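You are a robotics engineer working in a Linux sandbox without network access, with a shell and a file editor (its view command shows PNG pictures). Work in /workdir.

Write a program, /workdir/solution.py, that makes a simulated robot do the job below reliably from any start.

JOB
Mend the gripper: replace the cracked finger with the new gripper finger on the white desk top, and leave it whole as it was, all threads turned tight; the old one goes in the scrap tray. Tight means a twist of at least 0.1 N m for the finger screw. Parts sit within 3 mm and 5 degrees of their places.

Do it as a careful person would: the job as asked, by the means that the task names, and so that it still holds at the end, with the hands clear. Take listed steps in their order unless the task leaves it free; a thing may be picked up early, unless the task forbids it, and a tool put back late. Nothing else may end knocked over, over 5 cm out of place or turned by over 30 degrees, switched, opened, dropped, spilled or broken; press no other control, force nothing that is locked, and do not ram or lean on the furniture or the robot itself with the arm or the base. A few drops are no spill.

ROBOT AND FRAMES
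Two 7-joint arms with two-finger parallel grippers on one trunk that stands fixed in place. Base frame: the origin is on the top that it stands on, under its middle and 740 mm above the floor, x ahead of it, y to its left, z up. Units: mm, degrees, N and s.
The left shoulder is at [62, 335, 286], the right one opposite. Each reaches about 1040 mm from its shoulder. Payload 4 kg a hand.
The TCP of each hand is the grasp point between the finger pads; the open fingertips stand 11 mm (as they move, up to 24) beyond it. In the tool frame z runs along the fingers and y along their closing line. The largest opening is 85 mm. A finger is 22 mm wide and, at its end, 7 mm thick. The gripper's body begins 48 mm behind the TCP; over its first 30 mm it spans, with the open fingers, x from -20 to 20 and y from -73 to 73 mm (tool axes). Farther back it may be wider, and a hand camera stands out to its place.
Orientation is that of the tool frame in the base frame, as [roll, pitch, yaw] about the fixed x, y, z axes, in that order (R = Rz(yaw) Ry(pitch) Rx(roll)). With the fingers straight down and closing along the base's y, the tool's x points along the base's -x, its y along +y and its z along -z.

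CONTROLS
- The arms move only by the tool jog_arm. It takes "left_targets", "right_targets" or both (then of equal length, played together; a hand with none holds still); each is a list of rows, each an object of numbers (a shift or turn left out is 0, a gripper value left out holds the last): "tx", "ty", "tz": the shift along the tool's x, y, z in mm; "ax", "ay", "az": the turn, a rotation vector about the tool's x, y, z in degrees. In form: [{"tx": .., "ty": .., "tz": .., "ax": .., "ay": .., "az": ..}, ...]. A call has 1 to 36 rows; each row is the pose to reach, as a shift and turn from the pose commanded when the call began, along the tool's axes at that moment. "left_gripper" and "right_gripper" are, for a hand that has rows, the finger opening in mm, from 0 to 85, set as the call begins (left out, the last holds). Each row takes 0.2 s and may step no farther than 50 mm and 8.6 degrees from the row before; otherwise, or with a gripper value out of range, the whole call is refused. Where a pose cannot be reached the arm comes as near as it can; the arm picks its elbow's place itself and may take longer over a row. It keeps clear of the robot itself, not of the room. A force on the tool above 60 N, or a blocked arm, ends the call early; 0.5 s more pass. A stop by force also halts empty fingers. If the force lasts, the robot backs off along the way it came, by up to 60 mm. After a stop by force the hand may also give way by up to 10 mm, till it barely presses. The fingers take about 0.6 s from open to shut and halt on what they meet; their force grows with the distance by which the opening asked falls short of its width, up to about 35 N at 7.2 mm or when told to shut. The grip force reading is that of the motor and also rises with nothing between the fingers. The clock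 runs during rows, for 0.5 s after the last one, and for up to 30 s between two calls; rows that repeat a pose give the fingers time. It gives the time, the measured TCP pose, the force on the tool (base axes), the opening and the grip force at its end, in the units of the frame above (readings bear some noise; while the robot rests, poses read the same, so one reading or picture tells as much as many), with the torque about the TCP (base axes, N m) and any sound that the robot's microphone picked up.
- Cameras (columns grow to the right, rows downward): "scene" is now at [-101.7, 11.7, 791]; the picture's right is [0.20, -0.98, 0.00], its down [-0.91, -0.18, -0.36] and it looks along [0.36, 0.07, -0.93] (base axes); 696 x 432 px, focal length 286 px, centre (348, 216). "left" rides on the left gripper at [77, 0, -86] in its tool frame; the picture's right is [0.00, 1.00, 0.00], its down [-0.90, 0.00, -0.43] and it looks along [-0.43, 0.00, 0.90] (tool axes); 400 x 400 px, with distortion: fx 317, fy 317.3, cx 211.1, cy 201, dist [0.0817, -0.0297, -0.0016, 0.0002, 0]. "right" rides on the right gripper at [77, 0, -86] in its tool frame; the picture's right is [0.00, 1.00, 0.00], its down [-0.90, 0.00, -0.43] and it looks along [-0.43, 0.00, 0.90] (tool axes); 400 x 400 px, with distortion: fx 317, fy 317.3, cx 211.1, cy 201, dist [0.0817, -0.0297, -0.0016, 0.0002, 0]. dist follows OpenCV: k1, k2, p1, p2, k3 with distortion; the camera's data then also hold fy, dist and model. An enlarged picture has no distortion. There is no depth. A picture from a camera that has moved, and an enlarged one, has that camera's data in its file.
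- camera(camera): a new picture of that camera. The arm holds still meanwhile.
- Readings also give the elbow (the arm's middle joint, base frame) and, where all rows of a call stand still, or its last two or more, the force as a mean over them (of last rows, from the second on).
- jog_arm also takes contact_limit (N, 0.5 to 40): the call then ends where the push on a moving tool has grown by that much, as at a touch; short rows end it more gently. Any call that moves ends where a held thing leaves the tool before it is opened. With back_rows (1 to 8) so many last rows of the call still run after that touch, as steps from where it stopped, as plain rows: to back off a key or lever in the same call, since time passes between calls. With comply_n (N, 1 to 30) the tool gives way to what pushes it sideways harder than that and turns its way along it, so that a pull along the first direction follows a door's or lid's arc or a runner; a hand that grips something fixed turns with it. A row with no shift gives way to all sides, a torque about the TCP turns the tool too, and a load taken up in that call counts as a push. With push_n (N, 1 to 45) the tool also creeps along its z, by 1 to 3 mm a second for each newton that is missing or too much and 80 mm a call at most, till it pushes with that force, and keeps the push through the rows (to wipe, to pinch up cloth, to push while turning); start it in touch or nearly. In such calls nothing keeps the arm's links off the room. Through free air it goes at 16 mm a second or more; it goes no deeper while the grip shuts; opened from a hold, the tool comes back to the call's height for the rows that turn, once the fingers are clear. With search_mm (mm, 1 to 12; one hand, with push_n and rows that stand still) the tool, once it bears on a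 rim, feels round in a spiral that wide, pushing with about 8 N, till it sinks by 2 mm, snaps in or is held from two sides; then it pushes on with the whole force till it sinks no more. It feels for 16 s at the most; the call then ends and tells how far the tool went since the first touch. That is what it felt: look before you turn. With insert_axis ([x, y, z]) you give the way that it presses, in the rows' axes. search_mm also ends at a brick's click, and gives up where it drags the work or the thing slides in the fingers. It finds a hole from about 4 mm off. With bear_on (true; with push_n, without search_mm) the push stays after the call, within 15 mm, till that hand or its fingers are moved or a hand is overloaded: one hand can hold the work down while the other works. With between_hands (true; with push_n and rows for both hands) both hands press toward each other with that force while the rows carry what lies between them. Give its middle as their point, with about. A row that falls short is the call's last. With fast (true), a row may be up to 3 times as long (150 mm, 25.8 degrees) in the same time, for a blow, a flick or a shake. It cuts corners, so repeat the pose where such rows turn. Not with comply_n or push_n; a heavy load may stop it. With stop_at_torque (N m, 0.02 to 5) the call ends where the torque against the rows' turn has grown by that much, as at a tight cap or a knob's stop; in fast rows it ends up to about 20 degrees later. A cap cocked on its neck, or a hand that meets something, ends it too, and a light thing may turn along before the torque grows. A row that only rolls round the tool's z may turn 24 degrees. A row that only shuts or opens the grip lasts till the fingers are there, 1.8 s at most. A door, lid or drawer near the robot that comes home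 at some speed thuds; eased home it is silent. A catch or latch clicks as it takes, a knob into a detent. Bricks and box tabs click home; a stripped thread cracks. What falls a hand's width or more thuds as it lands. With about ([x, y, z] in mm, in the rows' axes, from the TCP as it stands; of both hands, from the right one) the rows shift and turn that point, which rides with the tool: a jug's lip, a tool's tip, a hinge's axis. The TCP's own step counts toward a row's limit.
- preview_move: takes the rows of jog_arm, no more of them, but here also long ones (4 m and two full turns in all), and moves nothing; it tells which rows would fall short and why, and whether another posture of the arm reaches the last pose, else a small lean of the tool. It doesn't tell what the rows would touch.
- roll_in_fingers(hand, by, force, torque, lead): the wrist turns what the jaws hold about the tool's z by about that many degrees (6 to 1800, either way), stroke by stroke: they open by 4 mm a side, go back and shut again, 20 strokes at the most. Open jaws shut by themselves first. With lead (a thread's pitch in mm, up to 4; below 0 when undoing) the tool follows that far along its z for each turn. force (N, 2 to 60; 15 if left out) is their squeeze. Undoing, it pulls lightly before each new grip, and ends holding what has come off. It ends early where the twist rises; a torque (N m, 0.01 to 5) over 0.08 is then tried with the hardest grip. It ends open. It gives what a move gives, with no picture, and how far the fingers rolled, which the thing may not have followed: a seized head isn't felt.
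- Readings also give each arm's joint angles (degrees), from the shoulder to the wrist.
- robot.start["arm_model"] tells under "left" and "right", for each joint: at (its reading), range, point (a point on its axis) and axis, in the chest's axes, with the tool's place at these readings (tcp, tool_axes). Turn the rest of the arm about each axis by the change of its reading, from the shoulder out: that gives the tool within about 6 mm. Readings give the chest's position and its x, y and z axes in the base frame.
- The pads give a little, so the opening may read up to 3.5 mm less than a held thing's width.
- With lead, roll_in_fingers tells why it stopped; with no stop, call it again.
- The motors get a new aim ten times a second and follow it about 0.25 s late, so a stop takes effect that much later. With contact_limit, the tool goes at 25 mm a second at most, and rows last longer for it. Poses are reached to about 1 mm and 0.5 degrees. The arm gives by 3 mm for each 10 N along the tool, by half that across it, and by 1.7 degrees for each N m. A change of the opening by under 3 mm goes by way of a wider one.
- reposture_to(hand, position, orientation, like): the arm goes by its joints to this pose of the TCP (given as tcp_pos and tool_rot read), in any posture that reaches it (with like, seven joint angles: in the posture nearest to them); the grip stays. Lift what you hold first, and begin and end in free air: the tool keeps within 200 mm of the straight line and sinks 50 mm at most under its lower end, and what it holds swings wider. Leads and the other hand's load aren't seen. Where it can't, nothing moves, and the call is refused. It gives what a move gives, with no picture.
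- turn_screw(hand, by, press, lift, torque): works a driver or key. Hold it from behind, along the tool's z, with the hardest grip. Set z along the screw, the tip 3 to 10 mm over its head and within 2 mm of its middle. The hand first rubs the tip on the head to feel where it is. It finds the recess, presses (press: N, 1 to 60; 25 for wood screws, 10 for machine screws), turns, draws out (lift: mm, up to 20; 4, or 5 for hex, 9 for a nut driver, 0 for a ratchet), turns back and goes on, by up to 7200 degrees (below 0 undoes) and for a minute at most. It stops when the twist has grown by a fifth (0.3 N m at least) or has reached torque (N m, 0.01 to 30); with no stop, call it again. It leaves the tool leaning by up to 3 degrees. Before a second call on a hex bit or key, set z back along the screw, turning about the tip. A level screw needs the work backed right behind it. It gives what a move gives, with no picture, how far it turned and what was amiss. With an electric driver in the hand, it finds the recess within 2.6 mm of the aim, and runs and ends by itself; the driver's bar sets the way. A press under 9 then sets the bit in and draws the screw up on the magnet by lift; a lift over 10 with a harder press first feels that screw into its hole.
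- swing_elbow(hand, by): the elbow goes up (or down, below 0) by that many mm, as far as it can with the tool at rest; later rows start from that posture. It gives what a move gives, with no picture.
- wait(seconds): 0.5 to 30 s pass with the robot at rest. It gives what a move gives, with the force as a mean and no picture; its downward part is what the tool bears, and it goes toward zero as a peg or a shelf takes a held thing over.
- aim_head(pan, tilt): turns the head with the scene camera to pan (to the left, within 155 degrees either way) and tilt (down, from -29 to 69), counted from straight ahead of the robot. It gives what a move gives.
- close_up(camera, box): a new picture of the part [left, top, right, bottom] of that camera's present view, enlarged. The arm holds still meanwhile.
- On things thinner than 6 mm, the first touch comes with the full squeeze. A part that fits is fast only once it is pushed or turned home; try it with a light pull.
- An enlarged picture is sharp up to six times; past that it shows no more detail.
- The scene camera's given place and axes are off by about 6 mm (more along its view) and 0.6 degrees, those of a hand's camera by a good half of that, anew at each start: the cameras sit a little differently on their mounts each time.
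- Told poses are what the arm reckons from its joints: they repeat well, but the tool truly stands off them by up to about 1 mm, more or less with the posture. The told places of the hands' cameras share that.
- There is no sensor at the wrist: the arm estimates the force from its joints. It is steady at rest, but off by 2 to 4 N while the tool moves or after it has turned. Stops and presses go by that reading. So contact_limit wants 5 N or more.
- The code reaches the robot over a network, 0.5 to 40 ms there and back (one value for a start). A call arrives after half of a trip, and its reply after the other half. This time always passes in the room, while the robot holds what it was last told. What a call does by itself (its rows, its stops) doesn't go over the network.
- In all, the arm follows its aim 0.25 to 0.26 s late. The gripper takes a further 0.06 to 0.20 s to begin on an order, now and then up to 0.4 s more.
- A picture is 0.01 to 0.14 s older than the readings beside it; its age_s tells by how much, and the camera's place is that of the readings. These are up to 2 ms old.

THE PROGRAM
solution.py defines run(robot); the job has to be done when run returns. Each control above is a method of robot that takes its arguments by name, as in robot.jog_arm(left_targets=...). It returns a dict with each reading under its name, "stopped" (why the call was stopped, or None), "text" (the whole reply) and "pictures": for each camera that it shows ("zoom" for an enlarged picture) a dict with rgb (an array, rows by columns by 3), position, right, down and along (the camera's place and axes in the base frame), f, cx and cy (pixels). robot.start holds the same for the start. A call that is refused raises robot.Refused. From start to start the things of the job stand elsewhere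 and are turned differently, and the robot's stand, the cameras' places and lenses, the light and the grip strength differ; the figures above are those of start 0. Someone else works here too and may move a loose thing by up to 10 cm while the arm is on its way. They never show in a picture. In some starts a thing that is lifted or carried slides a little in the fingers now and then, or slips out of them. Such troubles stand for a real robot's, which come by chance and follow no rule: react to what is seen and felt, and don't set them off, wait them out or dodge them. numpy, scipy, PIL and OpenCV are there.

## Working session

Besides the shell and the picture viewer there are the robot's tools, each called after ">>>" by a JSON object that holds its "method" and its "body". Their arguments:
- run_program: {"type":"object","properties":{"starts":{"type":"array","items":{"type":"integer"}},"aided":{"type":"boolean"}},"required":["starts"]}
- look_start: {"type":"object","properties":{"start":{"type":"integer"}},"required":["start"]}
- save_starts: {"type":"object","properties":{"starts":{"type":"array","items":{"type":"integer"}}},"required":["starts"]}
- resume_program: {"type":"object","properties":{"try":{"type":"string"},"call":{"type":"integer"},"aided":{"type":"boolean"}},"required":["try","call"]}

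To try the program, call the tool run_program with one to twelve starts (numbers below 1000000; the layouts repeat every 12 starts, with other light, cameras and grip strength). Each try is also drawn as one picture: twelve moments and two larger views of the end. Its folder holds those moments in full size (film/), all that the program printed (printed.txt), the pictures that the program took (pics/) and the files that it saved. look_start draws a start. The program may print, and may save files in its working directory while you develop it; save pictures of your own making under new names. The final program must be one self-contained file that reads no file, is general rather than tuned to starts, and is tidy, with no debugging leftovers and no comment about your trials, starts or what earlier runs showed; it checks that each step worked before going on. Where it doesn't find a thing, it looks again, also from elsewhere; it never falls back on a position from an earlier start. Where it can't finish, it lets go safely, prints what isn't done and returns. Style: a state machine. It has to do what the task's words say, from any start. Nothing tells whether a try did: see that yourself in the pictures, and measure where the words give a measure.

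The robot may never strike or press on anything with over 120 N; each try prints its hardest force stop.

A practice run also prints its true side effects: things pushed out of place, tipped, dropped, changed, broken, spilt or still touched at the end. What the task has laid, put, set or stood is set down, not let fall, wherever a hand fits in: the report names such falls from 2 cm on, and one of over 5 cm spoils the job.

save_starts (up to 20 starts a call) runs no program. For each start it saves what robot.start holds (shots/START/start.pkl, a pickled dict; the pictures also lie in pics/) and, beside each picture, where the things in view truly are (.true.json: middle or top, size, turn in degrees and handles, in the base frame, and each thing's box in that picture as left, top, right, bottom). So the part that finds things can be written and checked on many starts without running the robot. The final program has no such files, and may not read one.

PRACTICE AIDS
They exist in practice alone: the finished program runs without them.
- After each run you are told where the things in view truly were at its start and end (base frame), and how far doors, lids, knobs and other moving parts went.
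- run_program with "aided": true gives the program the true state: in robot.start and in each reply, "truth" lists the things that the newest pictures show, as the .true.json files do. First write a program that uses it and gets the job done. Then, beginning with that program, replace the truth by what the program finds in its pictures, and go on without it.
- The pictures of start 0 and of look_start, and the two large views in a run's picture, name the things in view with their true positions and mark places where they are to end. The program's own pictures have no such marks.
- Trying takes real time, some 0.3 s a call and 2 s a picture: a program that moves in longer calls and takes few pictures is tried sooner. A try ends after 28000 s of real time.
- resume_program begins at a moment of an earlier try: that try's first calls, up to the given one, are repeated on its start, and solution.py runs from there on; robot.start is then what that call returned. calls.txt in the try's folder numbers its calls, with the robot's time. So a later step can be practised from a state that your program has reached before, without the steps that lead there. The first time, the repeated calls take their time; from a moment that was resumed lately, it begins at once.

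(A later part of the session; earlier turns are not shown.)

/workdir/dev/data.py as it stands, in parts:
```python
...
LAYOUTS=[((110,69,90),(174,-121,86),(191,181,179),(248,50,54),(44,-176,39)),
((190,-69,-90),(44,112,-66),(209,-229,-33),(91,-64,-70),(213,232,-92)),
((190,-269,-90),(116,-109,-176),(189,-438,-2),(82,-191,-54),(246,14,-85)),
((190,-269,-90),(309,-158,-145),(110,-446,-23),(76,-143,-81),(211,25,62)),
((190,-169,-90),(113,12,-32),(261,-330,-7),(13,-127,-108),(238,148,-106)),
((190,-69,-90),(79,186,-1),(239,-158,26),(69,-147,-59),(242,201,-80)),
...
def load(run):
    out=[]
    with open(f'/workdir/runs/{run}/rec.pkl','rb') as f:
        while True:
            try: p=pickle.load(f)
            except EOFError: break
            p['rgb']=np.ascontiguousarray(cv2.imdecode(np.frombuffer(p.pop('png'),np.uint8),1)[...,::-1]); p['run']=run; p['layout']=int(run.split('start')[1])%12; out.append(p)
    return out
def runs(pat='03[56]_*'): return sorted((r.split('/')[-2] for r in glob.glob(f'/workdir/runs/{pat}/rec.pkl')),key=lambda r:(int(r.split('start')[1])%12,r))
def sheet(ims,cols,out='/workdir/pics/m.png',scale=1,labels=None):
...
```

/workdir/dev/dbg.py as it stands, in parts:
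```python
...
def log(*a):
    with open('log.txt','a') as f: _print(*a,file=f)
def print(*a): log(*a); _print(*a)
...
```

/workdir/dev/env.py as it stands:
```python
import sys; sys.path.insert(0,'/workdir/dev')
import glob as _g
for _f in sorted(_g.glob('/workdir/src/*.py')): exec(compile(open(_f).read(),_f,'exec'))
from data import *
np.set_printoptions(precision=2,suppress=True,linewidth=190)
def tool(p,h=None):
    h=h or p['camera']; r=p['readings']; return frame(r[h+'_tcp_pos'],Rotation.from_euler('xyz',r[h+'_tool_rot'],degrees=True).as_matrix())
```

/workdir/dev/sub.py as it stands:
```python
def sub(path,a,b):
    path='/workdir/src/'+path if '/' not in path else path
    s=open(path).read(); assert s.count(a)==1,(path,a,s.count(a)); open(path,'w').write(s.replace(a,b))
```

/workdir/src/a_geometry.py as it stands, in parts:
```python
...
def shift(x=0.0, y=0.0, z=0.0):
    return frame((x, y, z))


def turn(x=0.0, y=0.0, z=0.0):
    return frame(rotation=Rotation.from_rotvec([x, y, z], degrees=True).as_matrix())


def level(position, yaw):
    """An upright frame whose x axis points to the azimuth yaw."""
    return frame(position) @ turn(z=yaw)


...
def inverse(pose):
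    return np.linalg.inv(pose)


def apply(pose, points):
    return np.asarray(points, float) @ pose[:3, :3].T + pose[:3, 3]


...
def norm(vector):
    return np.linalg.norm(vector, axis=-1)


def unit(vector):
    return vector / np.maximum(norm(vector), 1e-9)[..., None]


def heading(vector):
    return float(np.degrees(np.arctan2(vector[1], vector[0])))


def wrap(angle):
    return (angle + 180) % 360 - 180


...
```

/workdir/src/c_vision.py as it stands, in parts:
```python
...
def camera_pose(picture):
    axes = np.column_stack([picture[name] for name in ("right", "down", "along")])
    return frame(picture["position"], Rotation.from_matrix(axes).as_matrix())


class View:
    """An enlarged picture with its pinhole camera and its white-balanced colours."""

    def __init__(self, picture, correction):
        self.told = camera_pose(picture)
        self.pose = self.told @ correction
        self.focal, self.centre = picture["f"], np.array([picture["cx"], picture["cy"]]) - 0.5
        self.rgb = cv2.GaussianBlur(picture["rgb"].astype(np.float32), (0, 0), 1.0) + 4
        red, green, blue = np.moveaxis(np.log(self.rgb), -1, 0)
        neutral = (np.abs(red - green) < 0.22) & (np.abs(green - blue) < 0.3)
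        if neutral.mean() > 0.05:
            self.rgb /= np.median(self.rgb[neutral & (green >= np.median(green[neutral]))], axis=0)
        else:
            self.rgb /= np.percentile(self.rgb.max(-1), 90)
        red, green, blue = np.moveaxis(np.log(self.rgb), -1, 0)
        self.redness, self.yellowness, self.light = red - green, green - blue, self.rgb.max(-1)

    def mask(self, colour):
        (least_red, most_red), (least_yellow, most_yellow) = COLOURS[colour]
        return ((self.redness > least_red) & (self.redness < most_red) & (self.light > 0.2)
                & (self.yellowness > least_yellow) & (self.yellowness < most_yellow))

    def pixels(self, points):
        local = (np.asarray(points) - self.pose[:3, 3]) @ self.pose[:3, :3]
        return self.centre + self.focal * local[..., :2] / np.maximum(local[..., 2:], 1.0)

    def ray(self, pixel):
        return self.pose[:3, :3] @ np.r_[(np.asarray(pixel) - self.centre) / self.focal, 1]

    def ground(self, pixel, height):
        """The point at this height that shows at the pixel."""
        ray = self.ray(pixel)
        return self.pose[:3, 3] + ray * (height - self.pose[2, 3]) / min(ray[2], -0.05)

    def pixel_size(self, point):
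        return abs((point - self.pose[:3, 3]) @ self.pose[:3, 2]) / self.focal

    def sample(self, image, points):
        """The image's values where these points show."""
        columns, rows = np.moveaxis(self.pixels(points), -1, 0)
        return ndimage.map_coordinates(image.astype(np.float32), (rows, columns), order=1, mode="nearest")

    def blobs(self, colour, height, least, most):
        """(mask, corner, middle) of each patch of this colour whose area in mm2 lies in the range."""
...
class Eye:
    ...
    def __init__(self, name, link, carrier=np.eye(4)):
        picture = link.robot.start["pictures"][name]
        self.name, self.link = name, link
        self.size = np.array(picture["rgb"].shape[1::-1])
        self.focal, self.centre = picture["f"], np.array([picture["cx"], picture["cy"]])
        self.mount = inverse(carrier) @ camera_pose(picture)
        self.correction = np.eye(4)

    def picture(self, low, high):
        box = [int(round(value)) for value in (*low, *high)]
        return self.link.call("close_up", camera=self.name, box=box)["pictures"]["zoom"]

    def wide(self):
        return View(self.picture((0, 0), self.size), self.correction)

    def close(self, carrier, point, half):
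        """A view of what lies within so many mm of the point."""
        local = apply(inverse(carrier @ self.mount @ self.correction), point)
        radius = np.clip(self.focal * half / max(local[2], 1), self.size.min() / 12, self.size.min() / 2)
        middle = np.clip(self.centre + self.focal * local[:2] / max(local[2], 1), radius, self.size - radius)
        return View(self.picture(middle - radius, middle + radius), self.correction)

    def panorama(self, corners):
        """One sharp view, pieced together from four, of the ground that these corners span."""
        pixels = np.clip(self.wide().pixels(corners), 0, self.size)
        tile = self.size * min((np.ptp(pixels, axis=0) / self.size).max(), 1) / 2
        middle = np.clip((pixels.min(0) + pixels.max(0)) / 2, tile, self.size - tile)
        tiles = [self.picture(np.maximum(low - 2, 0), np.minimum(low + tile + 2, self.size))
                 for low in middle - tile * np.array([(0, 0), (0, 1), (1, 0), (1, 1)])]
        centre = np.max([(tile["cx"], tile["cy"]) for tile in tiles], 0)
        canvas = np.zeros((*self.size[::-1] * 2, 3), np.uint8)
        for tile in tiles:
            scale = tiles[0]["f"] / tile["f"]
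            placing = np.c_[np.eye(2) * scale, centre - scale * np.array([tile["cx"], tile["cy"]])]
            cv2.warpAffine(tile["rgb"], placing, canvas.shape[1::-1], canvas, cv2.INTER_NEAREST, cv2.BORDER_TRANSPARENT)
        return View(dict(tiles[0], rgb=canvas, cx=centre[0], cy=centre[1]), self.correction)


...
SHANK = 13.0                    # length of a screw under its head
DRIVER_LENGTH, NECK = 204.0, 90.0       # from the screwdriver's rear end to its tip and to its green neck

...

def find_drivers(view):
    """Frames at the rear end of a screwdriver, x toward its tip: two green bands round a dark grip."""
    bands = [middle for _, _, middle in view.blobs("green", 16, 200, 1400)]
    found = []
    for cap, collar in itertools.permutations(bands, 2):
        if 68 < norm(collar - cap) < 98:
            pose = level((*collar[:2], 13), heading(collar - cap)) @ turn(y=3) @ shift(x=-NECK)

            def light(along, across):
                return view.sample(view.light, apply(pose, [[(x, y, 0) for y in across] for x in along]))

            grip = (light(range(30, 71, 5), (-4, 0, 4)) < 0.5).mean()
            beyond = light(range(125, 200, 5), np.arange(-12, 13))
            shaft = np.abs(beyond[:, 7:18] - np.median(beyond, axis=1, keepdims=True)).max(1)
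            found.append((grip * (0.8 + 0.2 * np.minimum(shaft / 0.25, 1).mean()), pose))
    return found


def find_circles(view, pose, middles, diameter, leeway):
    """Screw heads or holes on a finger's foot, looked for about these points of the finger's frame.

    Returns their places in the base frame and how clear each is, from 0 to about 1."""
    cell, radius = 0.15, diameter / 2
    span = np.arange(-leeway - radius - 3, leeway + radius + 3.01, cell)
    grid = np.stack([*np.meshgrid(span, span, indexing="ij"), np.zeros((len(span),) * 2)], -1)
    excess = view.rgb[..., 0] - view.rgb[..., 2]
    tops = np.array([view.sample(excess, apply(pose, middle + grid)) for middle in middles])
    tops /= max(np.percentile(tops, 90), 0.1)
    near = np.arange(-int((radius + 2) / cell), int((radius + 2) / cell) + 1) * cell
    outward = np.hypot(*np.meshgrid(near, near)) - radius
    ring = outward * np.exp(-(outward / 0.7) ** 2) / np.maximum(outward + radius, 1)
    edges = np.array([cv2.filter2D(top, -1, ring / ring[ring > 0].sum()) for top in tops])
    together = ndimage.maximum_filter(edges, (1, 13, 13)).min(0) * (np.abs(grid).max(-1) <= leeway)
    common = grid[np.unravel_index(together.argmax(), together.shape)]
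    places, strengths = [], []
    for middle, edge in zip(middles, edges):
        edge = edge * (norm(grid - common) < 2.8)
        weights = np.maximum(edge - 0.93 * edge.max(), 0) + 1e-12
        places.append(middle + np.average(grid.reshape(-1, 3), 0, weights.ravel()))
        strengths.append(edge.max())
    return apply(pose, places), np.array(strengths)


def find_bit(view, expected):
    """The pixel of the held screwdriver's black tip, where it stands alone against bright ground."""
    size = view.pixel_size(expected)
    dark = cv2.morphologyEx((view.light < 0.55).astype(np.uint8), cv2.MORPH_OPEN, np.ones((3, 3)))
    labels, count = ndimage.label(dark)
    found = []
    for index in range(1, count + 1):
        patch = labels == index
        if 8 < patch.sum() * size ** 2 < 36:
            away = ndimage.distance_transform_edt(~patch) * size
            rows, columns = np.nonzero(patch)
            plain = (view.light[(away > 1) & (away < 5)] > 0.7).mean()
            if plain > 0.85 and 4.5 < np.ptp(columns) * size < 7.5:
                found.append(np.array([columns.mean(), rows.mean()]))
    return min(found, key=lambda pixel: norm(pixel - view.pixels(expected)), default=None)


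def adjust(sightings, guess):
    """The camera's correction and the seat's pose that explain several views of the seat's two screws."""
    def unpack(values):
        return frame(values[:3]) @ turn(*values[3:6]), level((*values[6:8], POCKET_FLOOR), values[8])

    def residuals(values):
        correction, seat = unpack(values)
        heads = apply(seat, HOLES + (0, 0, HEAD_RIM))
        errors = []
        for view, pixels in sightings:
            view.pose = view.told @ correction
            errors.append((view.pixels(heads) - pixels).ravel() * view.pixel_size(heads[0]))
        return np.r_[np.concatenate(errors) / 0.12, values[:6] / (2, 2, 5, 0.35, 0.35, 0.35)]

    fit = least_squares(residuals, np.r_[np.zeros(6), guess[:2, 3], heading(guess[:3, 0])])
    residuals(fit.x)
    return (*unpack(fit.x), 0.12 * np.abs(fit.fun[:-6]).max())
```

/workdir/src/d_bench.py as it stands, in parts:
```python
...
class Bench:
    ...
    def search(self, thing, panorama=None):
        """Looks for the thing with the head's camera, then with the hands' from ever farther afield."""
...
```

```bash
cd /workdir && python3 - <<'EOF'
exec(open('dev/sub.py').read())
sub('c_vision.py','''    def __init__(self, picture, correction):
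        self.told = camera_pose(picture)
        self.pose = self.told @ correction
        self.focal, self.centre = picture["f"], np.array([picture["cx"], picture["cy"]]) - 0.5
        self.rgb = cv2.GaussianBlur(picture["rgb"].astype(np.float32), (0, 0), 1.0) + 4
        red, green, blue = np.moveaxis(np.log(self.rgb), -1, 0)
        neutral = (np.abs(red - green) < 0.22) & (np.abs(green - blue) < 0.3)
        if neutral.mean() > 0.05:
            self.rgb /= np.median(self.rgb[neutral & (green >= np.median(green[neutral]))], axis=0)
        else:
            self.rgb /= np.percentile(self.rgb.max(-1), 90)
        red, green, blue = np.moveaxis(np.log(self.rgb), -1, 0)
        self.redness, self.yellowness, self.light = red - green, green - blue, self.rgb.max(-1)
''','''    def __init__(self, picture, correction, white):
        self.told = camera_pose(picture)
        self.pose = self.told @ correction
        self.focal, self.centre = picture["f"], np.array([picture["cx"], picture["cy"]]) - 0.5
        self.rgb = (cv2.GaussianBlur(picture["rgb"].astype(np.float32), (0, 0), 1.0) + 4) / white
        red, green, blue = np.moveaxis(np.log(self.rgb), -1, 0)
        self.redness, self.yellowness = red - green, green - blue
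        grey = (np.abs(self.redness) < 0.12) & (np.abs(self.yellowness) < 0.15)
        self.rgb /= np.percentile(self.rgb[grey, 1] if grey.mean() > 0.1 else self.rgb.max(-1), 75)
        self.light = self.rgb.max(-1)
''')
sub('c_vision.py','''        self.correction = np.eye(4)

''','''        self.correction = np.eye(4)
        self.whites = []            # the colour of the desk in each wide view so far

    def view(self, picture):
        return View(picture, self.correction, np.median(self.whites, axis=0))

''')
sub('c_vision.py','''        return View(self.picture((0, 0), self.size), self.correction)
''','''        picture = self.picture((0, 0), self.size)
        rgb = picture["rgb"].reshape(-1, 3).astype(np.float32) + 4
        bright = rgb[rgb[:, 1] >= np.percentile(rgb[:, 1], 70)]
        self.whites.append(np.median(bright / bright[:, 1:2], axis=0))
        return self.view(picture)
''')
sub('c_vision.py','''        return View(self.picture(middle - radius, middle + radius), self.correction)''','''        return self.view(self.picture(middle - radius, middle + radius))''')
sub('c_vision.py','''        return View(dict(tiles[0], rgb=canvas, cx=centre[0], cy=centre[1]), self.correction)''','''        return self.view(dict(tiles[0], rgb=canvas, cx=centre[0], cy=centre[1]))''')
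s=open('src/c_vision.py').read()
a=s.index('def find_drivers'); b=s.index('def find_circles')
s=s[:a]+'''def find_drivers(view):
    """Frames at the rear end of a screwdriver, x toward its tip: a green neck between a dark grip and a shaft."""
    green = view.mask("green")
    handle = green | (view.light < 0.45)
    yaws = np.arange(0, 360, 1.5)
    axes = np.array([(turn(z=yaw) @ turn(y=DRIVER_DIP))[:3, 0] for yaw in yaws])
    found = []
    for _, _, collar in view.blobs("green", 14, 200, 2000):
        sight = unit(view.pose[:3, 3] - collar)
        sideways = unit(np.cross(axes, sight))

        def mean(image, along, across, which=slice(None)):
            """Means along the axis, for each yaw and each distance from the axis."""
            points = (collar + np.subtract(along, NECK)[:, None, None, None] * axes[which][:, None]
                      + np.array(across)[:, None] * sideways[which][:, None])
            return view.sample(image, points).mean(0)

        behind = np.arange(14, 62, 4)
        fit = mean(handle, behind, np.arange(-15, 16, 2)).mean(1) - mean(handle, behind, (-21, -19, -17, 17, 19, 21)).mean(1)
        best = [np.argmax(fit)]
        yaw = yaws[best][0] + np.average(wrap(yaws - yaws[best]), weights=np.maximum(fit - 0.9 * fit[best], 0) + 1e-12)
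        grip = mean(handle & ~green, np.arange(36, 60, 3), (-5, 0, 5), best).mean()
        cap = min(1.0, mean(green, np.arange(-16, 20, 2), (-8, -4, 4, 8), best).mean() / 0.08)
        beyond = mean(view.light, np.arange(126, 156, 3), np.arange(-12, 12.1, 0.5), best)[0]
        shaft = min(1.0, np.ptp(beyond[12:-12]) / 0.25)
        lean = axes[best][0] @ sight / sight[2]
        pose = level((*collar[:2], 13), yaw) @ turn(y=DRIVER_DIP) @ shift(x=-NECK + 9 * min(lean, 0))
        if sight[2] > 0.35:
            found.append((grip * (0.8 + 0.2 * cap) * (0.7 + 0.3 * shaft), pose))
    return found


'''+s[b:]
s=s.replace('''DRIVER_LENGTH, NECK =''','''DRIVER_DIP = 3.0                # a lying screwdriver points so far down
DRIVER_LENGTH, NECK =''')
a=s.index('def find_bit'); b=s.index('def adjust')
s=s[:a]+'''def find_bit(views, expected):
    """The pixel where the held screwdriver's black tip ends, from views of it over changing ground."""
    size = views[0].pixel_size(expected)
    light = np.max([view.light for view in views], axis=0)
    dark = np.maximum(1 - light / np.median(light), 0)

    def box(width, height, right=0.0, down=0.0):
        mean = ndimage.uniform_filter(dark, (int(height / size), int(width / size)))
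        return ndimage.shift(mean, (-down / size, -right / size), order=0, cval=1)

    fit = box(6, 2) - np.max([box(9, 2, down=-5), box(2, 4, right=-5), box(2, 4, right=5)], axis=0)
    row, column = np.unravel_index(fit.argmax(), fit.shape)
    if fit[row, column] < 0.25:
        return None
    corner = np.array([column - int(4.5 / size), row - int(5 / size)])
    black = dark[corner[1]:row + int(1 / size), corner[0]:column + int(4.5 / size)] > 0.55 * box(6, 2)[row, column]
    columns = np.nonzero(black.sum(0) > 2)[0]
    middle = (columns[0] + columns[-1]) / 2
    if not 5.3 < np.ptp(columns) * size < 7.2:
        return None
    return corner + (middle, black.argmax(0)[columns[np.abs(columns - middle) * size < 2.7]].mean() - 0.5)


'''+s[b:]
open('src/c_vision.py','w').write(s)
EOF
cat >> dev/env.py <<'EOF'
def white_of(P,cam):
    W=[]
    for p in P:
        if p['camera']==cam and p['f']<400:
            rgb=p['rgb'].reshape(-1,3).astype(np.float32)+4; b=rgb[rgb[:,1]>=np.percentile(rgb[:,1],70)]; W.append(np.median(b/b[:,1:2],axis=0))
    return np.median(W,axis=0) if W else np.float32([1.05,1,0.9])
def views(run,corr=None):
    P=load(run); W={c:white_of(P,c) for c in('scene','left','right')}
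    for p in P: p['white']=W[p['camera']]
    return P
def V(p,c=np.eye(4)): return View(p,c,p['white'])
EOF
cat > dev/v4.py <<'EOF'
exec(open('/workdir/dev/env.py').read())
import sys
for r in runs(sys.argv[1] if len(sys.argv)>1 else '03[567]_*'):
    P=views(r); out=[]
    for p in P:
        if p['control']!='close_up' or (p['camera']!='scene' and p['f']>400): continue
        t=[t for t in p['truth'] if 'driver' in t['name']]
        v=V(p); F=sorted(find_drivers(v),key=lambda f:-f[0])
        D=LAYOUTS[p['layout']][2]
        if t: D=(*t[0]['centre'][:2],t[0]['yaw'])
        if t and t[0]['centre'][2]>30: continue
        T=level((*D[:2],13),D[2])@shift(-12)
        px=v.pixels(apply(T,[(0,0,0),(-85,0,0),(60,0,0)])); inside=((px>0)&(px<p['rgb'].shape[1::-1])).all()
        s=''
        for sc,pose in F[:3]:
            e=apply(inverse(T),apply(pose,(NECK,0,0))); dy=wrap(heading(pose[:3,0])-D[2])
            s+=' %.2f[%.0f %.0f %.0f]'%(sc,e[0],e[1],dy) if norm(e)<40 and abs(dy)<20 else ' X%.2f'%sc if sc>0.6 else ''
        if s or inside: out.append('%s%d:%s'%(p['camera'][0],p['n'],s or ' -'))
    print(r,'L%d'%P[0]['layout'],' | '.join(out))
EOF
python3 dev/v4.py
python3 - <<'EOF'
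exec(open('/workdir/dev/env.py').read())
for r in ('037_start37','037_start43','037_start47'):
    P=[p for p in views(r) if p['tag']=='undo_screws' and p['f']<1890]
    for k in range(1,len(P)+1):
        Vs=[V(p) for p in P[:k]]; e=apply(tool(P[0]),(0,0,156)); px=find_bit(Vs,e); print(px,end=' ')
    v=Vs[0]; T=tool(P[0]); o=apply(inverse(T),v.pose[:3,3]); d=T[:3,:3].T@v.ray(px); print(o+d*(155-o[2])/d[2])
EOF
```

```text
035_start24 L0 s7: 0.91[-6 6 -2] | s9: 0.80[-6 5 -2] | l13: 1.00[-1 -2 -1] X0.76 | l15: 1.00[-1 -1 -1] X0.77 | l18: 1.00[-3 1 -4] X0.71 | l20: 1.00[-5 4 -7] X0.72 | l23: - | l29: 0.71[-0 1 -12] | r41: 0.00[-5 -1 -13]
035_start25 L1 s8: 0.92[-5 -8 -2] X0.71 | s12: 0.98[-4 -8 -2] X0.71 | r14: 0.91[-3 3 -0] X0.72 | r16: 0.94[-3 2 -0] X0.71 | r19: 1.00[-6 2 -2] X0.71 | r21: X0.71 0.71[-8 -2 -7] | l32: 1.00[-4 -2 -3] X0.72 | r44: 1.00[-3 -2 -3] X0.71
037_start37 L1 s7: 0.90[-13 9 -1] X0.70 | s8: 0.92[-13 8 -0] X0.70 | l42: 0.96[2 0 -2] X0.71 | l44: 1.00[2 -0 -0] X0.71
035_start26 L2 s7: - | s11: - | r13: 0.89[-5 1 -1] X0.71 | r15: 1.00[-3 0 -0] X0.72 | r18: 0.80[-6 0 -6] | r23: 1.00[-5 4 -4] X0.73
036_start27 L3 s7: - | s11: - | r13: 0.82[-4 -2 -2] X0.70 | r15: - | r20: - | r64: 1.00[-0 -2 -3] | r82: 1.00[0 -3 -3] | r84: 1.00[0 -2 -3] | r102: 1.00[-0 -3 -3] | r104: 1.00[-1 -3 -3] | r108: 1.00[-3 -6 -5] | r110: 1.00[-3 -6 -5] | r116: 1.00[-2 -5 -6] | r134: 1.00[-2 -5 -7] | r136: 1.00[-2 -5 -7] | r154: 1.00[-1 -5 -6]
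037_start39 L3 s6: - | s7: - | r12: 1.00[-4 1 -3] X0.92 | r43: 1.00[-2 1 -1] | s45: - | s46: - | r51: 0.95[-4 0 -3] | r53: 0.92[-3 -1 -2] X0.71 | r56: 1.00[-3 1 -1] | s58: - | s59: - | r64: 0.94[-3 0 -2] | r66: 0.88[-2 -0 -2] X0.70 | r69: 1.00[-3 1 -1] | s71: - | s72: - | r77: 0.91[-3 0 -4] X0.90 | r80: 1.00[-3 1 -2] | s82: - | s83: - | r88: 0.89[-3 -0 -3] X0.89 | r91: 1.00[-2 0 -1] | s93: - | s94: - | r99: 0.93[-4 0 -2] | r101: 0.90[-2 -0 -2] X0.70 | r104: 1.00[-3 0 -2] | s106: - | s107: - | r112: 0.91[-4 0 -3] | r114: 0.91[-2 -1 -2] X0.71
036_start28 L4 s7: 0.90[0 19 -2] X0.72 | s10: 0.80[1 20 -3] | r13: 0.82[-1 -3 -1] X0.73 | r15: 1.00[-3 -3 -1] X0.71 | r18: 1.00[-2 1 -4] X0.73 | l30: 1.00[3 -2 -6] X0.71 | r42: 1.00[-6 2 -6] X0.71 | r72: 1.00[-4 -2 -1] | r90: 1.00[-3 -2 -1] | r92: 1.00[-4 -2 -1] | r110: 1.00[-5 -2 -1] | r112: 1.00[-5 -2 -1] | r130: 1.00[-4 -2 -1] | r132: 1.00[-4 -2 -1] | r150: 1.00[-4 -2 -1] | r152: 1.00[-4 -2 -1] | r170: 1.00[-4 -2 -1]
035_start29 L5 s7: 1.00[-4 18 -1] X0.71 | s11: 0.89[-3 17 -1] X0.71 | r13: 0.91[-3 -2 -1] X0.71 | r15: 1.00[-4 -1 -1] X0.71 | r18: 1.00[-1 -2 -2] X0.71 | l30: 1.00[-3 2 -3] X0.71 | r42: 1.00[0 -0 -3] X0.71
036_start30 L6 s7: 0.92[-0 -4 -3] X0.72 | s11: 0.97[0 -4 -1] X0.70 | r13: 0.83[-3 5 -1] X0.71 | r15: 0.88[-3 4 -1] X0.73 | r18: 1.00[-5 5 -2] X0.71 | l27: 0.97[-2 -2 -1] X0.71 | r39: 0.96[-3 -4 -2] X0.72 | r67: 1.00[2 1 -1] | r85: 1.00[2 2 -1] | r87: 1.00[1 2 -1] | r105: 1.00[2 2 1] | r107: 1.00[2 2 1] | r125: 1.00[2 3 1] | r127: 1.00[1 2 1] | r145: 1.00[1 2 1] | r147: 1.00[2 3 1] | r165: 1.00[2 3 0]
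036_start31 L7 s7: 1.00[-1 1 -1] X0.71 | s11: 1.00[0 1 -1] X0.70 | r13: 0.85[-3 -0 -1] X0.72 | r15: 1.00[-2 -2 -2] X0.70 | r17: 1.00[-3 -3 -4] X0.71 | l27: 0.80[0 -3 -7] | r39: 0.80[-5 -4 -8]
037_start43 L7 s6: 1.00[-9 7 -1] X0.72 | s7: 1.00[-8 7 -2] X0.72 | r12: 0.93[-5 -3 1] | r15: 0.93[-5 -3 1] | r17: 1.00[-6 1 -1] X0.71 | r19: 1.00[-6 1 -1] X0.71 | l50: 1.00[-9 -0 -0] | s52: 0.96[-9 8 -1] X0.71 | s53: 1.00[-8 7 -2] X0.70 | r58: 0.91[-5 -3 0] | r60: 1.00[-7 0 -0] X0.72 | l64: 1.00[-8 0 -1] X0.71 | l66: 1.00[-8 0 -1]
036_start32 L8 s7: 0.87[8 8 -1] | s8: 1.00[10 7 -1] X0.71 | l13: 1.00[-7 4 -0] X0.77 | l15: 1.00[-7 3 0] X1.00 | l18: - | l88: 1.00[-7 2 0] X0.83 | l106: 0.99[-7 3 -1] X0.82 | l108: 1.00[4 -2 -1] X0.71 | l126: 1.00[3 -2 -1] X0.71 | l128: 1.00[3 -2 -1] X0.71 | l146: 1.00[4 -2 -1] X0.71 | l148: 1.00[3 -2 -1] X0.71 | l166: 1.00[4 -3 -1] X0.71 | l168: 1.00[4 -3 -1] X0.71 | l186: 1.00[3 -3 -1] X0.71
036_start33 L9 s7: 0.89[-14 0 -2] X0.72 | s11: 1.00[-14 1 -1] X0.71 | r13: 0.93[-1 1 -1] X0.71 | r15: 1.00[-2 1 -2] X0.72 | r18: 1.00[-7 5 -6] X0.71 | r20: - | l30: 1.00[3 -4 -1] X0.73 | r42: 1.00[-3 1 -3] X0.72 | r72: 1.00[-2 1 -1] | r90: 1.00[-2 0 -1] | r92: 1.00[-2 0 -1] | r110: 1.00[-3 1 0] | r112: 1.00[-3 1 0] | r130: 1.00[-2 0 -0] | r132: 1.00[-3 0 0] | r150: 1.00[-2 0 -0] | r152: 1.00[-2 1 -0] | r170: 1.00[-2 0 0]
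036_start34 L10 s7: 0.93[-18 -0 -1] | s8: 1.00[-17 0 -1] X0.74 | l13: X0.87 0.81[-3 10 -2] | l15: 0.91[-3 9 -2] X0.84 | l18: 0.77[-0 7 -3] | l20: 0.80[-2 6 4] | l23: 0.74[-1 6 -0] | l70: 1.00[2 -2 -1] X0.75 | l88: 1.00[2 -3 -1] X0.75 | l90: 1.00[2 -2 -0] X0.74 | l108: 1.00[2 -2 -1] X0.73 | l110: 1.00[2 -1 -1] X0.75 | l128: 1.00[2 -2 -1] X0.74 | l130: 1.00[2 -2 -0] X0.74 | l148: 1.00[2 -2 -1] X0.86 | l150: 1.00[2 -2 -1] X1.00 | l168: 1.00[2 -2 -1] X1.00
036_start35 L11 s8: 0.92[0 -2 -2] | s10: 0.51[1 -2 14] | l14: 0.97[-3 3 -1] X0.74 | l16: 0.92[-3 2 -1] X0.77 | l19: 1.00[-3 4 -5] X0.74 | l21: 0.96[-6 4 -11] X0.72 | l24: - | l71: 1.00[-4 -2 -1] X0.74 | l89: 1.00[-3 -3 -1] X0.74 | l91: 1.00[-3 -3 -1] X0.74 | l109: 1.00[-3 -2 -1] X0.74 | l111: 1.00[-3 -2 -1] X0.73 | l129: 1.00[-2 -3 -1] X0.75 | l131: 1.00[-3 -3 -1] X0.75 | l149: 1.00[-3 -3 -1] X0.73 | l151: 1.00[-3 -3 -1] X0.75 | l169: 1.00[-3 -2 -1] X0.74
037_start47 L11 s7: 1.00[-2 10 -2] X0.70 | s10: 0.00[1 11 17] | r40: 1.00[0 1 -1] X0.72 | r42: 1.00[-0 1 -1]
[206.   192.47] [206.   192.42] [206.5  192.47] [206.5  192.45] [ -1.42   2.36 155.  ]
None [185.   178.87] [185.   178.91] [185.   178.89] [185.   178.94] [185.   178.84] [185.   178.82] [ -0.57  -1.39 155.  ]
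[198.5  200.47] [198.5  200.05] [198.5  200.05] [198.5  199.95] [198.5  199.89] [198.5  199.66] [198.5  199.71] [ -1.16  -1.66 155.  ]
```

```bash
cd /workdir && python3 - <<'EOF'
exec(open('dev/sub.py').read())
sub('c_vision.py','''        shaft = min(1.0, np.ptp(beyond[12:-12]) / 0.25)
''','''        streaks, clutter = np.ptp(beyond[12:-12]), np.ptp(np.r_[beyond[:8], beyond[-8:]])
        shaft = np.clip([streaks / 0.12, (streaks - clutter) / 0.08], 0, 1).mean()
''')
sub('c_vision.py','''(grip * (0.8 + 0.2 * cap) * (0.7 + 0.3 * shaft), pose)''','''(grip * (0.8 + 0.2 * cap) * (0.74 + 0.26 * shaft), pose)''')
EOF
python3 dev/v4.py | python3 -c "
import sys,re
for l in sys.stdin:
    parts=l.strip().split(' | '); 
    bad=[p for p in parts[1:] if re.search(r'X(0\.8[3-9]|0\.9|1)',p) or re.search(r' 0\.([0-7]|8[0-7])\d?\[',p)]
    print(parts[0],'||',' | '.join(bad))"
```

```text
035_start24 L0 s7: 0.93[-6 6 -2] || s9: 0.77[-6 5 -2] | l29: 0.70[-0 1 -12] | r41: 0.00[-5 -1 -13]
035_start25 L1 s8: 1.00[-5 -8 -2] X0.75 || r21: X0.75 0.75[-8 -2 -7]
037_start37 L1 s7: 1.00[-13 9 -1] X0.74 || 
035_start26 L2 s7: - || r18: 0.70[-6 0 -6]
036_start27 L3 s7: - || r13: 0.84[-4 -2 -2] X0.74 | r108: 0.87[-3 -6 -5] | r110: 0.87[-3 -6 -5]
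037_start39 L3 s6: - || r12: 0.95[-4 1 -3] X0.87 | r77: 0.96[-3 0 -4] X0.87 | r88: 0.92[-3 -0 -3] X0.87 | r101: 0.87[-2 -0 -2] X0.75
036_start28 L4 s7: 0.87[0 19 -2] X0.76 || s10: 0.75[1 20 -3] | r13: 0.84[-1 -3 -1] X0.77 | r18: 0.87[-2 1 -4] X0.76 | l30: 0.87[3 -2 -6] X0.75 | r42: 0.87[-6 2 -6] X0.75
035_start29 L5 s7: 0.95[-4 18 -1] X0.75 || s11: 0.87[-3 17 -1] X0.75 | l30: 0.87[-3 2 -3] X0.75 | r42: 0.87[0 -0 -3] X0.75
036_start30 L6 s7: 0.99[-0 -4 -3] X0.76 || s11: 0.87[0 -4 -1] X0.74 | r13: 0.86[-3 5 -1] X0.75
036_start31 L7 s7: 1.00[-1 1 -1] X0.75 || r13: 0.87[-3 -0 -1] X0.76 | l27: 0.70[0 -3 -7] | r39: 0.70[-5 -4 -8]
037_start43 L7 s6: 1.00[-9 7 -1] X0.76 || 
036_start32 L8 s7: 0.82[8 8 -1] || l15: 1.00[-7 3 0] X0.87 | l88: 1.00[-7 2 0] X0.86 | l106: 1.00[-7 3 -1] X0.85
036_start33 L9 s7: 0.87[-14 0 -2] X0.76 || r18: 0.87[-7 5 -6] X0.75
036_start34 L10 s7: 1.00[-18 -0 -1] || s8: 0.87[-17 0 -1] X0.81 | l13: X0.87 0.84[-3 10 -2] | l15: 0.88[-3 9 -2] X0.87 | l18: 0.72[-0 7 -3] | l20: 0.80[-2 6 4] | l23: 0.70[-1 6 -0] | l148: 1.00[2 -2 -1] X0.87 | l150: 1.00[2 -2 -1] X0.87 | l168: 1.00[2 -2 -1] X0.87
036_start35 L11 s8: 0.87[0 -2 -2] || s10: 0.51[1 -2 14] | l21: 0.87[-6 4 -11] X0.75
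037_start47 L11 s7: 1.00[-2 10 -2] X0.74 || s10: 0.00[1 11 17]
```

```bash
cd /workdir && python3 - <<'EOF'
exec(open('/workdir/dev/env.py').read())
ims=[];lab=[]
for r,ns in (('036_start34',(13,15,150)),('036_start32',(15,)),('037_start39',(77,)),('036_start28',(13,))):
    for p in views(r):
        if p['n'] in ns:
            v=V(p); im=p['rgb'].copy(); m=np.dstack([(v.light<0.45)*120,v.mask('green')*255,0*v.light]).astype(np.uint8)
            ims+= [im,m]; lab+=['%s n%d %s'%(r[-2:],p['n'],p['camera']),'']
sheet(ims,4,scale=1,labels=lab)
EOF
```

```text
(no output)
```

View /workdir/pics/m.png

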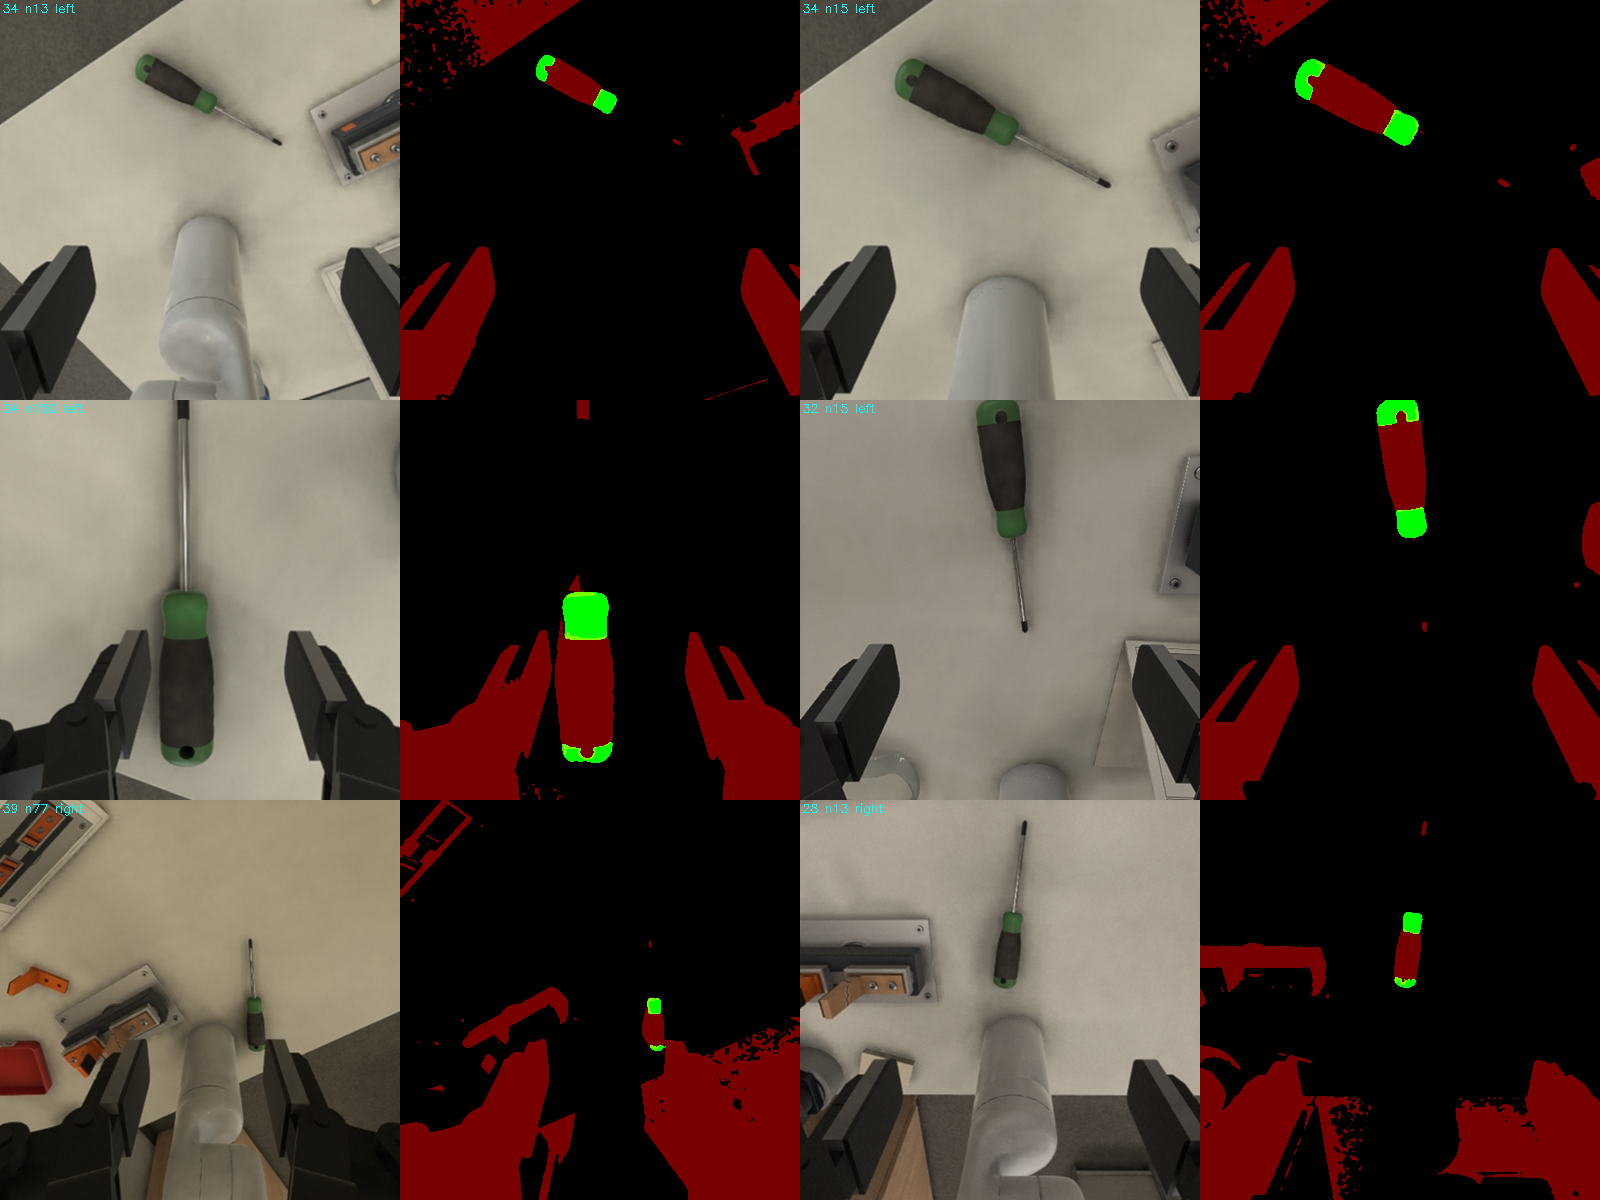

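```bash
cd /workdir && python3 - <<'EOF'
exec(open('dev/sub.py').read())
s=open('src/c_vision.py').read()
a=s.index('        beyond = mean(view.light'); b=s.index('        lean = axes')
s=s[:a]+'''        thick, thin = (mean(handle, range(first, first + 20, 2), range(-19, 20), best).sum() for first in (24, 76))
        taper = np.clip((thick - thin) / 4, 0, 1)
'''+s[b:]
s=s.replace('(0.74 + 0.26 * shaft)','(0.7 + 0.3 * taper)').replace('a green neck between a dark grip and a shaft','a dark grip that tapers to a green neck')
open('src/c_vision.py','w').write(s)
EOF
cat > dev/v4.sh <<'EOF'
python3 dev/v4.py $1 | python3 -c "
import sys,re
for l in sys.stdin:
    parts=l.strip().split(' | '); 
    bad=[p for p in parts[1:] if re.search(r'X(0\.8[0-9]|0\.9|1)',p) or re.search(r' 0\.([0-7]|8[0-7])\d?\[',p)]
    print(parts[0],'||',' | '.join(bad))"
EOF
bash dev/v4.sh
```

```text
035_start24 L0 s7: 1.00[-6 6 -2] || s9: 0.80[-6 5 -2] | l29: 0.56[-0 1 -12] | r41: 0.00[-5 -1 -13]
035_start25 L1 s8: 1.00[-5 -8 -2] X0.70 || r16: 1.00[-3 2 -0] X0.82
037_start37 L1 s7: 1.00[-13 9 -1] X0.70 || l42: 1.00[2 0 -2] X0.88 | l44: 1.00[2 -0 -0] X1.00
035_start26 L2 s7: - || r15: 1.00[-3 0 -0] X0.80 | r18: 0.56[-6 0 -6]
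036_start27 L3 s7: - || r64: 0.70[-0 -2 -3] | r82: 0.70[0 -3 -3] | r84: 0.70[0 -2 -3] | r102: 0.70[-0 -3 -3] | r104: 0.70[-1 -3 -3]
037_start39 L3 s6: - || r12: 1.00[-4 1 -3] X1.00 | r43: 0.74[-2 1 -1] | r53: 1.00[-3 -1 -2] X0.81 | r56: 0.70[-3 1 -1] | r69: 0.70[-3 1 -1] | r77: 1.00[-3 0 -4] X1.00 | r80: 0.70[-3 1 -2] | r88: 1.00[-3 -0 -3] X1.00 | r91: 0.71[-2 0 -1] | r104: 0.70[-3 0 -2] | r114: 1.00[-2 -1 -2] X0.83
036_start28 L4 s7: 1.00[0 19 -2] X0.70 || s10: 0.71[1 20 -3] | r13: 1.00[-1 -3 -1] X0.80 | r15: 1.00[-3 -3 -1] X0.91
035_start29 L5 s7: 1.00[-4 18 -1] X0.70 || r15: 1.00[-4 -1 -1] X0.83
036_start30 L6 s7: 1.00[-0 -4 -3] X0.70 || r15: 1.00[-3 4 -1] X0.99
036_start31 L7 s7: 1.00[-1 1 -1] X0.70 || r17: 1.00[-3 -3 -4] X0.85 | l27: 0.80[0 -3 -7] | r39: 0.80[-5 -4 -8]
037_start43 L7 s6: 1.00[-9 7 -1] X0.70 || r17: 1.00[-6 1 -1] X0.90 | r19: 1.00[-6 1 -1] X0.89 | l64: X1.00 0.98[-8 0 -1]
036_start32 L8 s7: 0.71[8 8 -1] || s8: X1.00 0.93[10 7 -1] | l108: 1.00[4 -2 -1] X0.89 | l126: 1.00[3 -2 -1] X0.90 | l128: 1.00[3 -2 -1] X0.90 | l146: 1.00[4 -2 -1] X0.90 | l148: 1.00[3 -2 -1] X0.90 | l166: 1.00[4 -3 -1] X0.89 | l168: 1.00[4 -3 -1] X0.90 | l186: 1.00[3 -3 -1] X0.90
036_start33 L9 s7: 1.00[-14 0 -2] X0.70 || r15: 1.00[-2 1 -2] X0.89 | l30: 1.00[3 -4 -1] X0.85
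036_start34 L10 s7: 1.00[-18 -0 -1] || s8: 1.00[-17 0 -1] X0.97 | l18: 0.80[-0 7 -3] | l20: 0.80[-2 6 4] | l23: 0.80[-1 6 -0] | l70: 1.00[2 -2 -1] X0.96 | l88: 1.00[2 -3 -1] X0.94 | l90: 1.00[2 -2 -0] X0.92 | l108: 1.00[2 -2 -1] X0.94 | l110: 1.00[2 -1 -1] X0.95 | l128: 1.00[2 -2 -1] X0.91 | l130: 1.00[2 -2 -0] X0.92 | l148: 1.00[2 -2 -1] X0.95 | l150: 1.00[2 -2 -1] X0.95 | l168: 1.00[2 -2 -1] X0.90
036_start35 L11 s8: 1.00[0 -2 -2] || s10: 0.58[1 -2 14] | l71: 1.00[-4 -2 -1] X0.91 | l89: 1.00[-3 -3 -1] X0.90 | l91: 1.00[-3 -3 -1] X0.90 | l109: 1.00[-3 -2 -1] X0.87 | l111: 1.00[-3 -2 -1] X0.88 | l129: 1.00[-2 -3 -1] X0.90 | l131: 1.00[-3 -3 -1] X0.87 | l149: 1.00[-3 -3 -1] X0.90 | l151: 1.00[-3 -3 -1] X0.90 | l169: 1.00[-3 -2 -1] X0.89
037_start47 L11 s7: X1.00 1.00[-2 10 -2] || s10: 0.00[1 11 17] | r40: X1.00 0.92[0 1 -1]
```

```bash
cd /workdir && python3 - <<'EOF'
s=open('src/c_vision.py').read()
a=s.index('        thick, thin = '); b=s.index('        lean = axes')
s=s[:a]+'''        cuts = np.array([mean(view.light, [along], np.arange(-10, 10.1, 0.5), best)[0] for along in range(122, 200, 2)])
        streaks = np.abs(cuts - ndimage.median_filter(cuts, (1, 27), mode="nearest"))[:, 10:-10].max(1)
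        shaft = min(1.0, (streaks > 0.06).mean() / 0.5)
'''+s[b:]
s=s.replace('(0.7 + 0.3 * taper)','(0.7 + 0.3 * shaft)').replace('a dark grip that tapers to a green neck','a green neck between a dark grip and a shaft')
open('src/c_vision.py','w').write(s)
EOF
bash dev/v4.sh
```

```text
035_start24 L0 s7: 0.87[-6 6 -2] || s9: 0.80[-6 5 -2] | l20: 0.81[-5 4 -7] X0.70 | l29: 0.56[-0 1 -12] | r41: 0.00[-5 -1 -13]
035_start25 L1 s8: 1.00[-5 -8 -2] X0.70 || r21: X0.70 0.70[-8 -2 -7]
037_start37 L1 s7: 1.00[-13 9 -1] X0.70 || 
035_start26 L2 s7: - || r18: 0.57[-6 0 -6] | r23: 0.81[-5 4 -4] X0.70
036_start27 L3 s7: - || 
037_start39 L3 s6: - || r101: 0.87[-2 -0 -2] X0.70
036_start28 L4 s7: 0.99[0 19 -2] X0.70 || s10: 0.80[1 20 -3] | r18: X0.70 0.70[-2 1 -4] | l30: 0.81[3 -2 -6] X0.70 | r42: 0.73[-6 2 -6] X0.70
035_start29 L5 s7: 1.00[-4 18 -1] X0.70 || s11: 0.84[-3 17 -1] X0.70
036_start30 L6 s7: 1.00[-0 -4 -3] X0.70 || 
036_start31 L7 s7: 1.00[-1 1 -1] X0.70 || l27: 0.56[0 -3 -7] | r39: 0.56[-5 -4 -8]
037_start43 L7 s6: 1.00[-9 7 -1] X0.70 || 
036_start32 L8 s7: 0.82[8 8 -1] || 
036_start33 L9 s7: 0.92[-14 0 -2] X0.70 || r18: X0.70 0.70[-7 5 -6]
036_start34 L10 s7: 1.00[-18 -0 -1] || s8: 0.81[-17 0 -1] X0.70 | l18: 0.80[-0 7 -3] | l20: 0.80[-2 6 4] | l23: 0.80[-1 6 -0]
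036_start35 L11 s8: 1.00[0 -2 -2] || s10: 0.45[1 -2 14] | l21: 0.72[-6 4 -11] X0.70
037_start47 L11 s7: 1.00[-2 10 -2] X0.70 || s10: 0.00[1 11 17]
```

```bash
cd /workdir && grep -h -B2 -A1 "left the tool" runs/*/log.txt runs/*/printed.txt 2>/dev/null | cut -c1-330 | head -20
```

```text
  110 close_up right t None
REL still 14 [101.48 -25.61 128.26] 79 0.0
  111 jog_a t 180.4 r [108.1, -443.2, 175.0] [180.0, 34.0, -23.1] F [1.4, 0.8, -2.1] op 0.0 31.8 q [-40, 14, 1, 132, 11, 66, 11]  STOP stopped in row 1 (right hand): the held thing left the tool; the commanded pose is now the measured one 
SLIP 2 15 the right hand was stopped: stopped in row 1 (right hand): the held thing left the tool; the commanded pose is now the measured one [  0.45  -0.05 149.22]
  112 jog_a t 181.3 r [106.9, -443.6, 226.7] [179.9, 33.7, -23.2] F [1.4, -1.2, -1.4] op 50.9 0.1 q [-40, 7, 1, 128, 10, 78, 14]   
--
  10 jog_a t 25.4 r [205.7, -184.4, 25.4] [-179.8, 34.5, -13.0] F [1.2, -3.5, 0.3] op 50.0 0.0 q [16, 44, -3, 128, -24, 41, -9]   
  11 jog_a t 27.0 r [205.4, -184.0, 25.8] [-179.7, 34.1, -13.0] F [1.8, -2.3, 0.5] op 27.3 39.0 q [16, 43, -3, 129, -24, 40, -9]   
  12 jog_a t 28.9 r [206.2, -185.5, 245.9] [-179.4, 33.2, -13.1] F [-0.9, -1.0, 1.0] op 0.0 31.4 q [18, 11, -1, 117, -17, 81, -24]  STOP stopped in row 5 (right hand): the held thing left the tool; the commanded pose is now the measured one 
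Traceback (most recent call last):
--
  File "solution.py", line 306, in move
    raise Trouble(f"the {self.name} hand was stopped: {stopped}")
<run_path>.Trouble: the right hand was stopped: stopped in row 5 (right hand): the held thing left the tool; the commanded pose is now the measured one
--
  81 jog_a t 141.2 l [172.3, -145.8, 225.6] [-179.7, 0.0, 86.3] F [-1.9, 0.2, -0.8] op 22.0 36.6 q [99, 31, 37, 85, -20, 70, -146]   
  82 jog_a t 142.4 l [220.3, -45.3, 270.6] [-179.6, 0.0, 86.3] F [-2.3, -2.4, -0.4] op 0.0 26.9 q [96, 18, 40, 96, -12, 71, -140]   ['heard: thud']
  83 jog_a t 143.2 l [217.6, -47.7, 267.7] [-179.5, -0.2, 86.0] F [-3.3, 0.7, 0.3] op 0.0 27.0 q [97, 18, 40, 96, -13, 71, -140]  STOP stopped in row 2 (left hand): the held thing left the tool; the commanded pose is now the measured one 
SLIP 2 the left hand was stopped: stopped in row 2 (left hand): the held thing left the tool; the commanded pose is now the measured one [ 46.27  98.24 192.7 ]
  84 jog_a t 145.1 l [174.7, -144.4, 277.7] [179.7, 0.1, 86.4] F [-1.4, 1.0, 0.4] op 49.5 0.2 q [99, 28, 37, 80, -16, 78, -148]   
```

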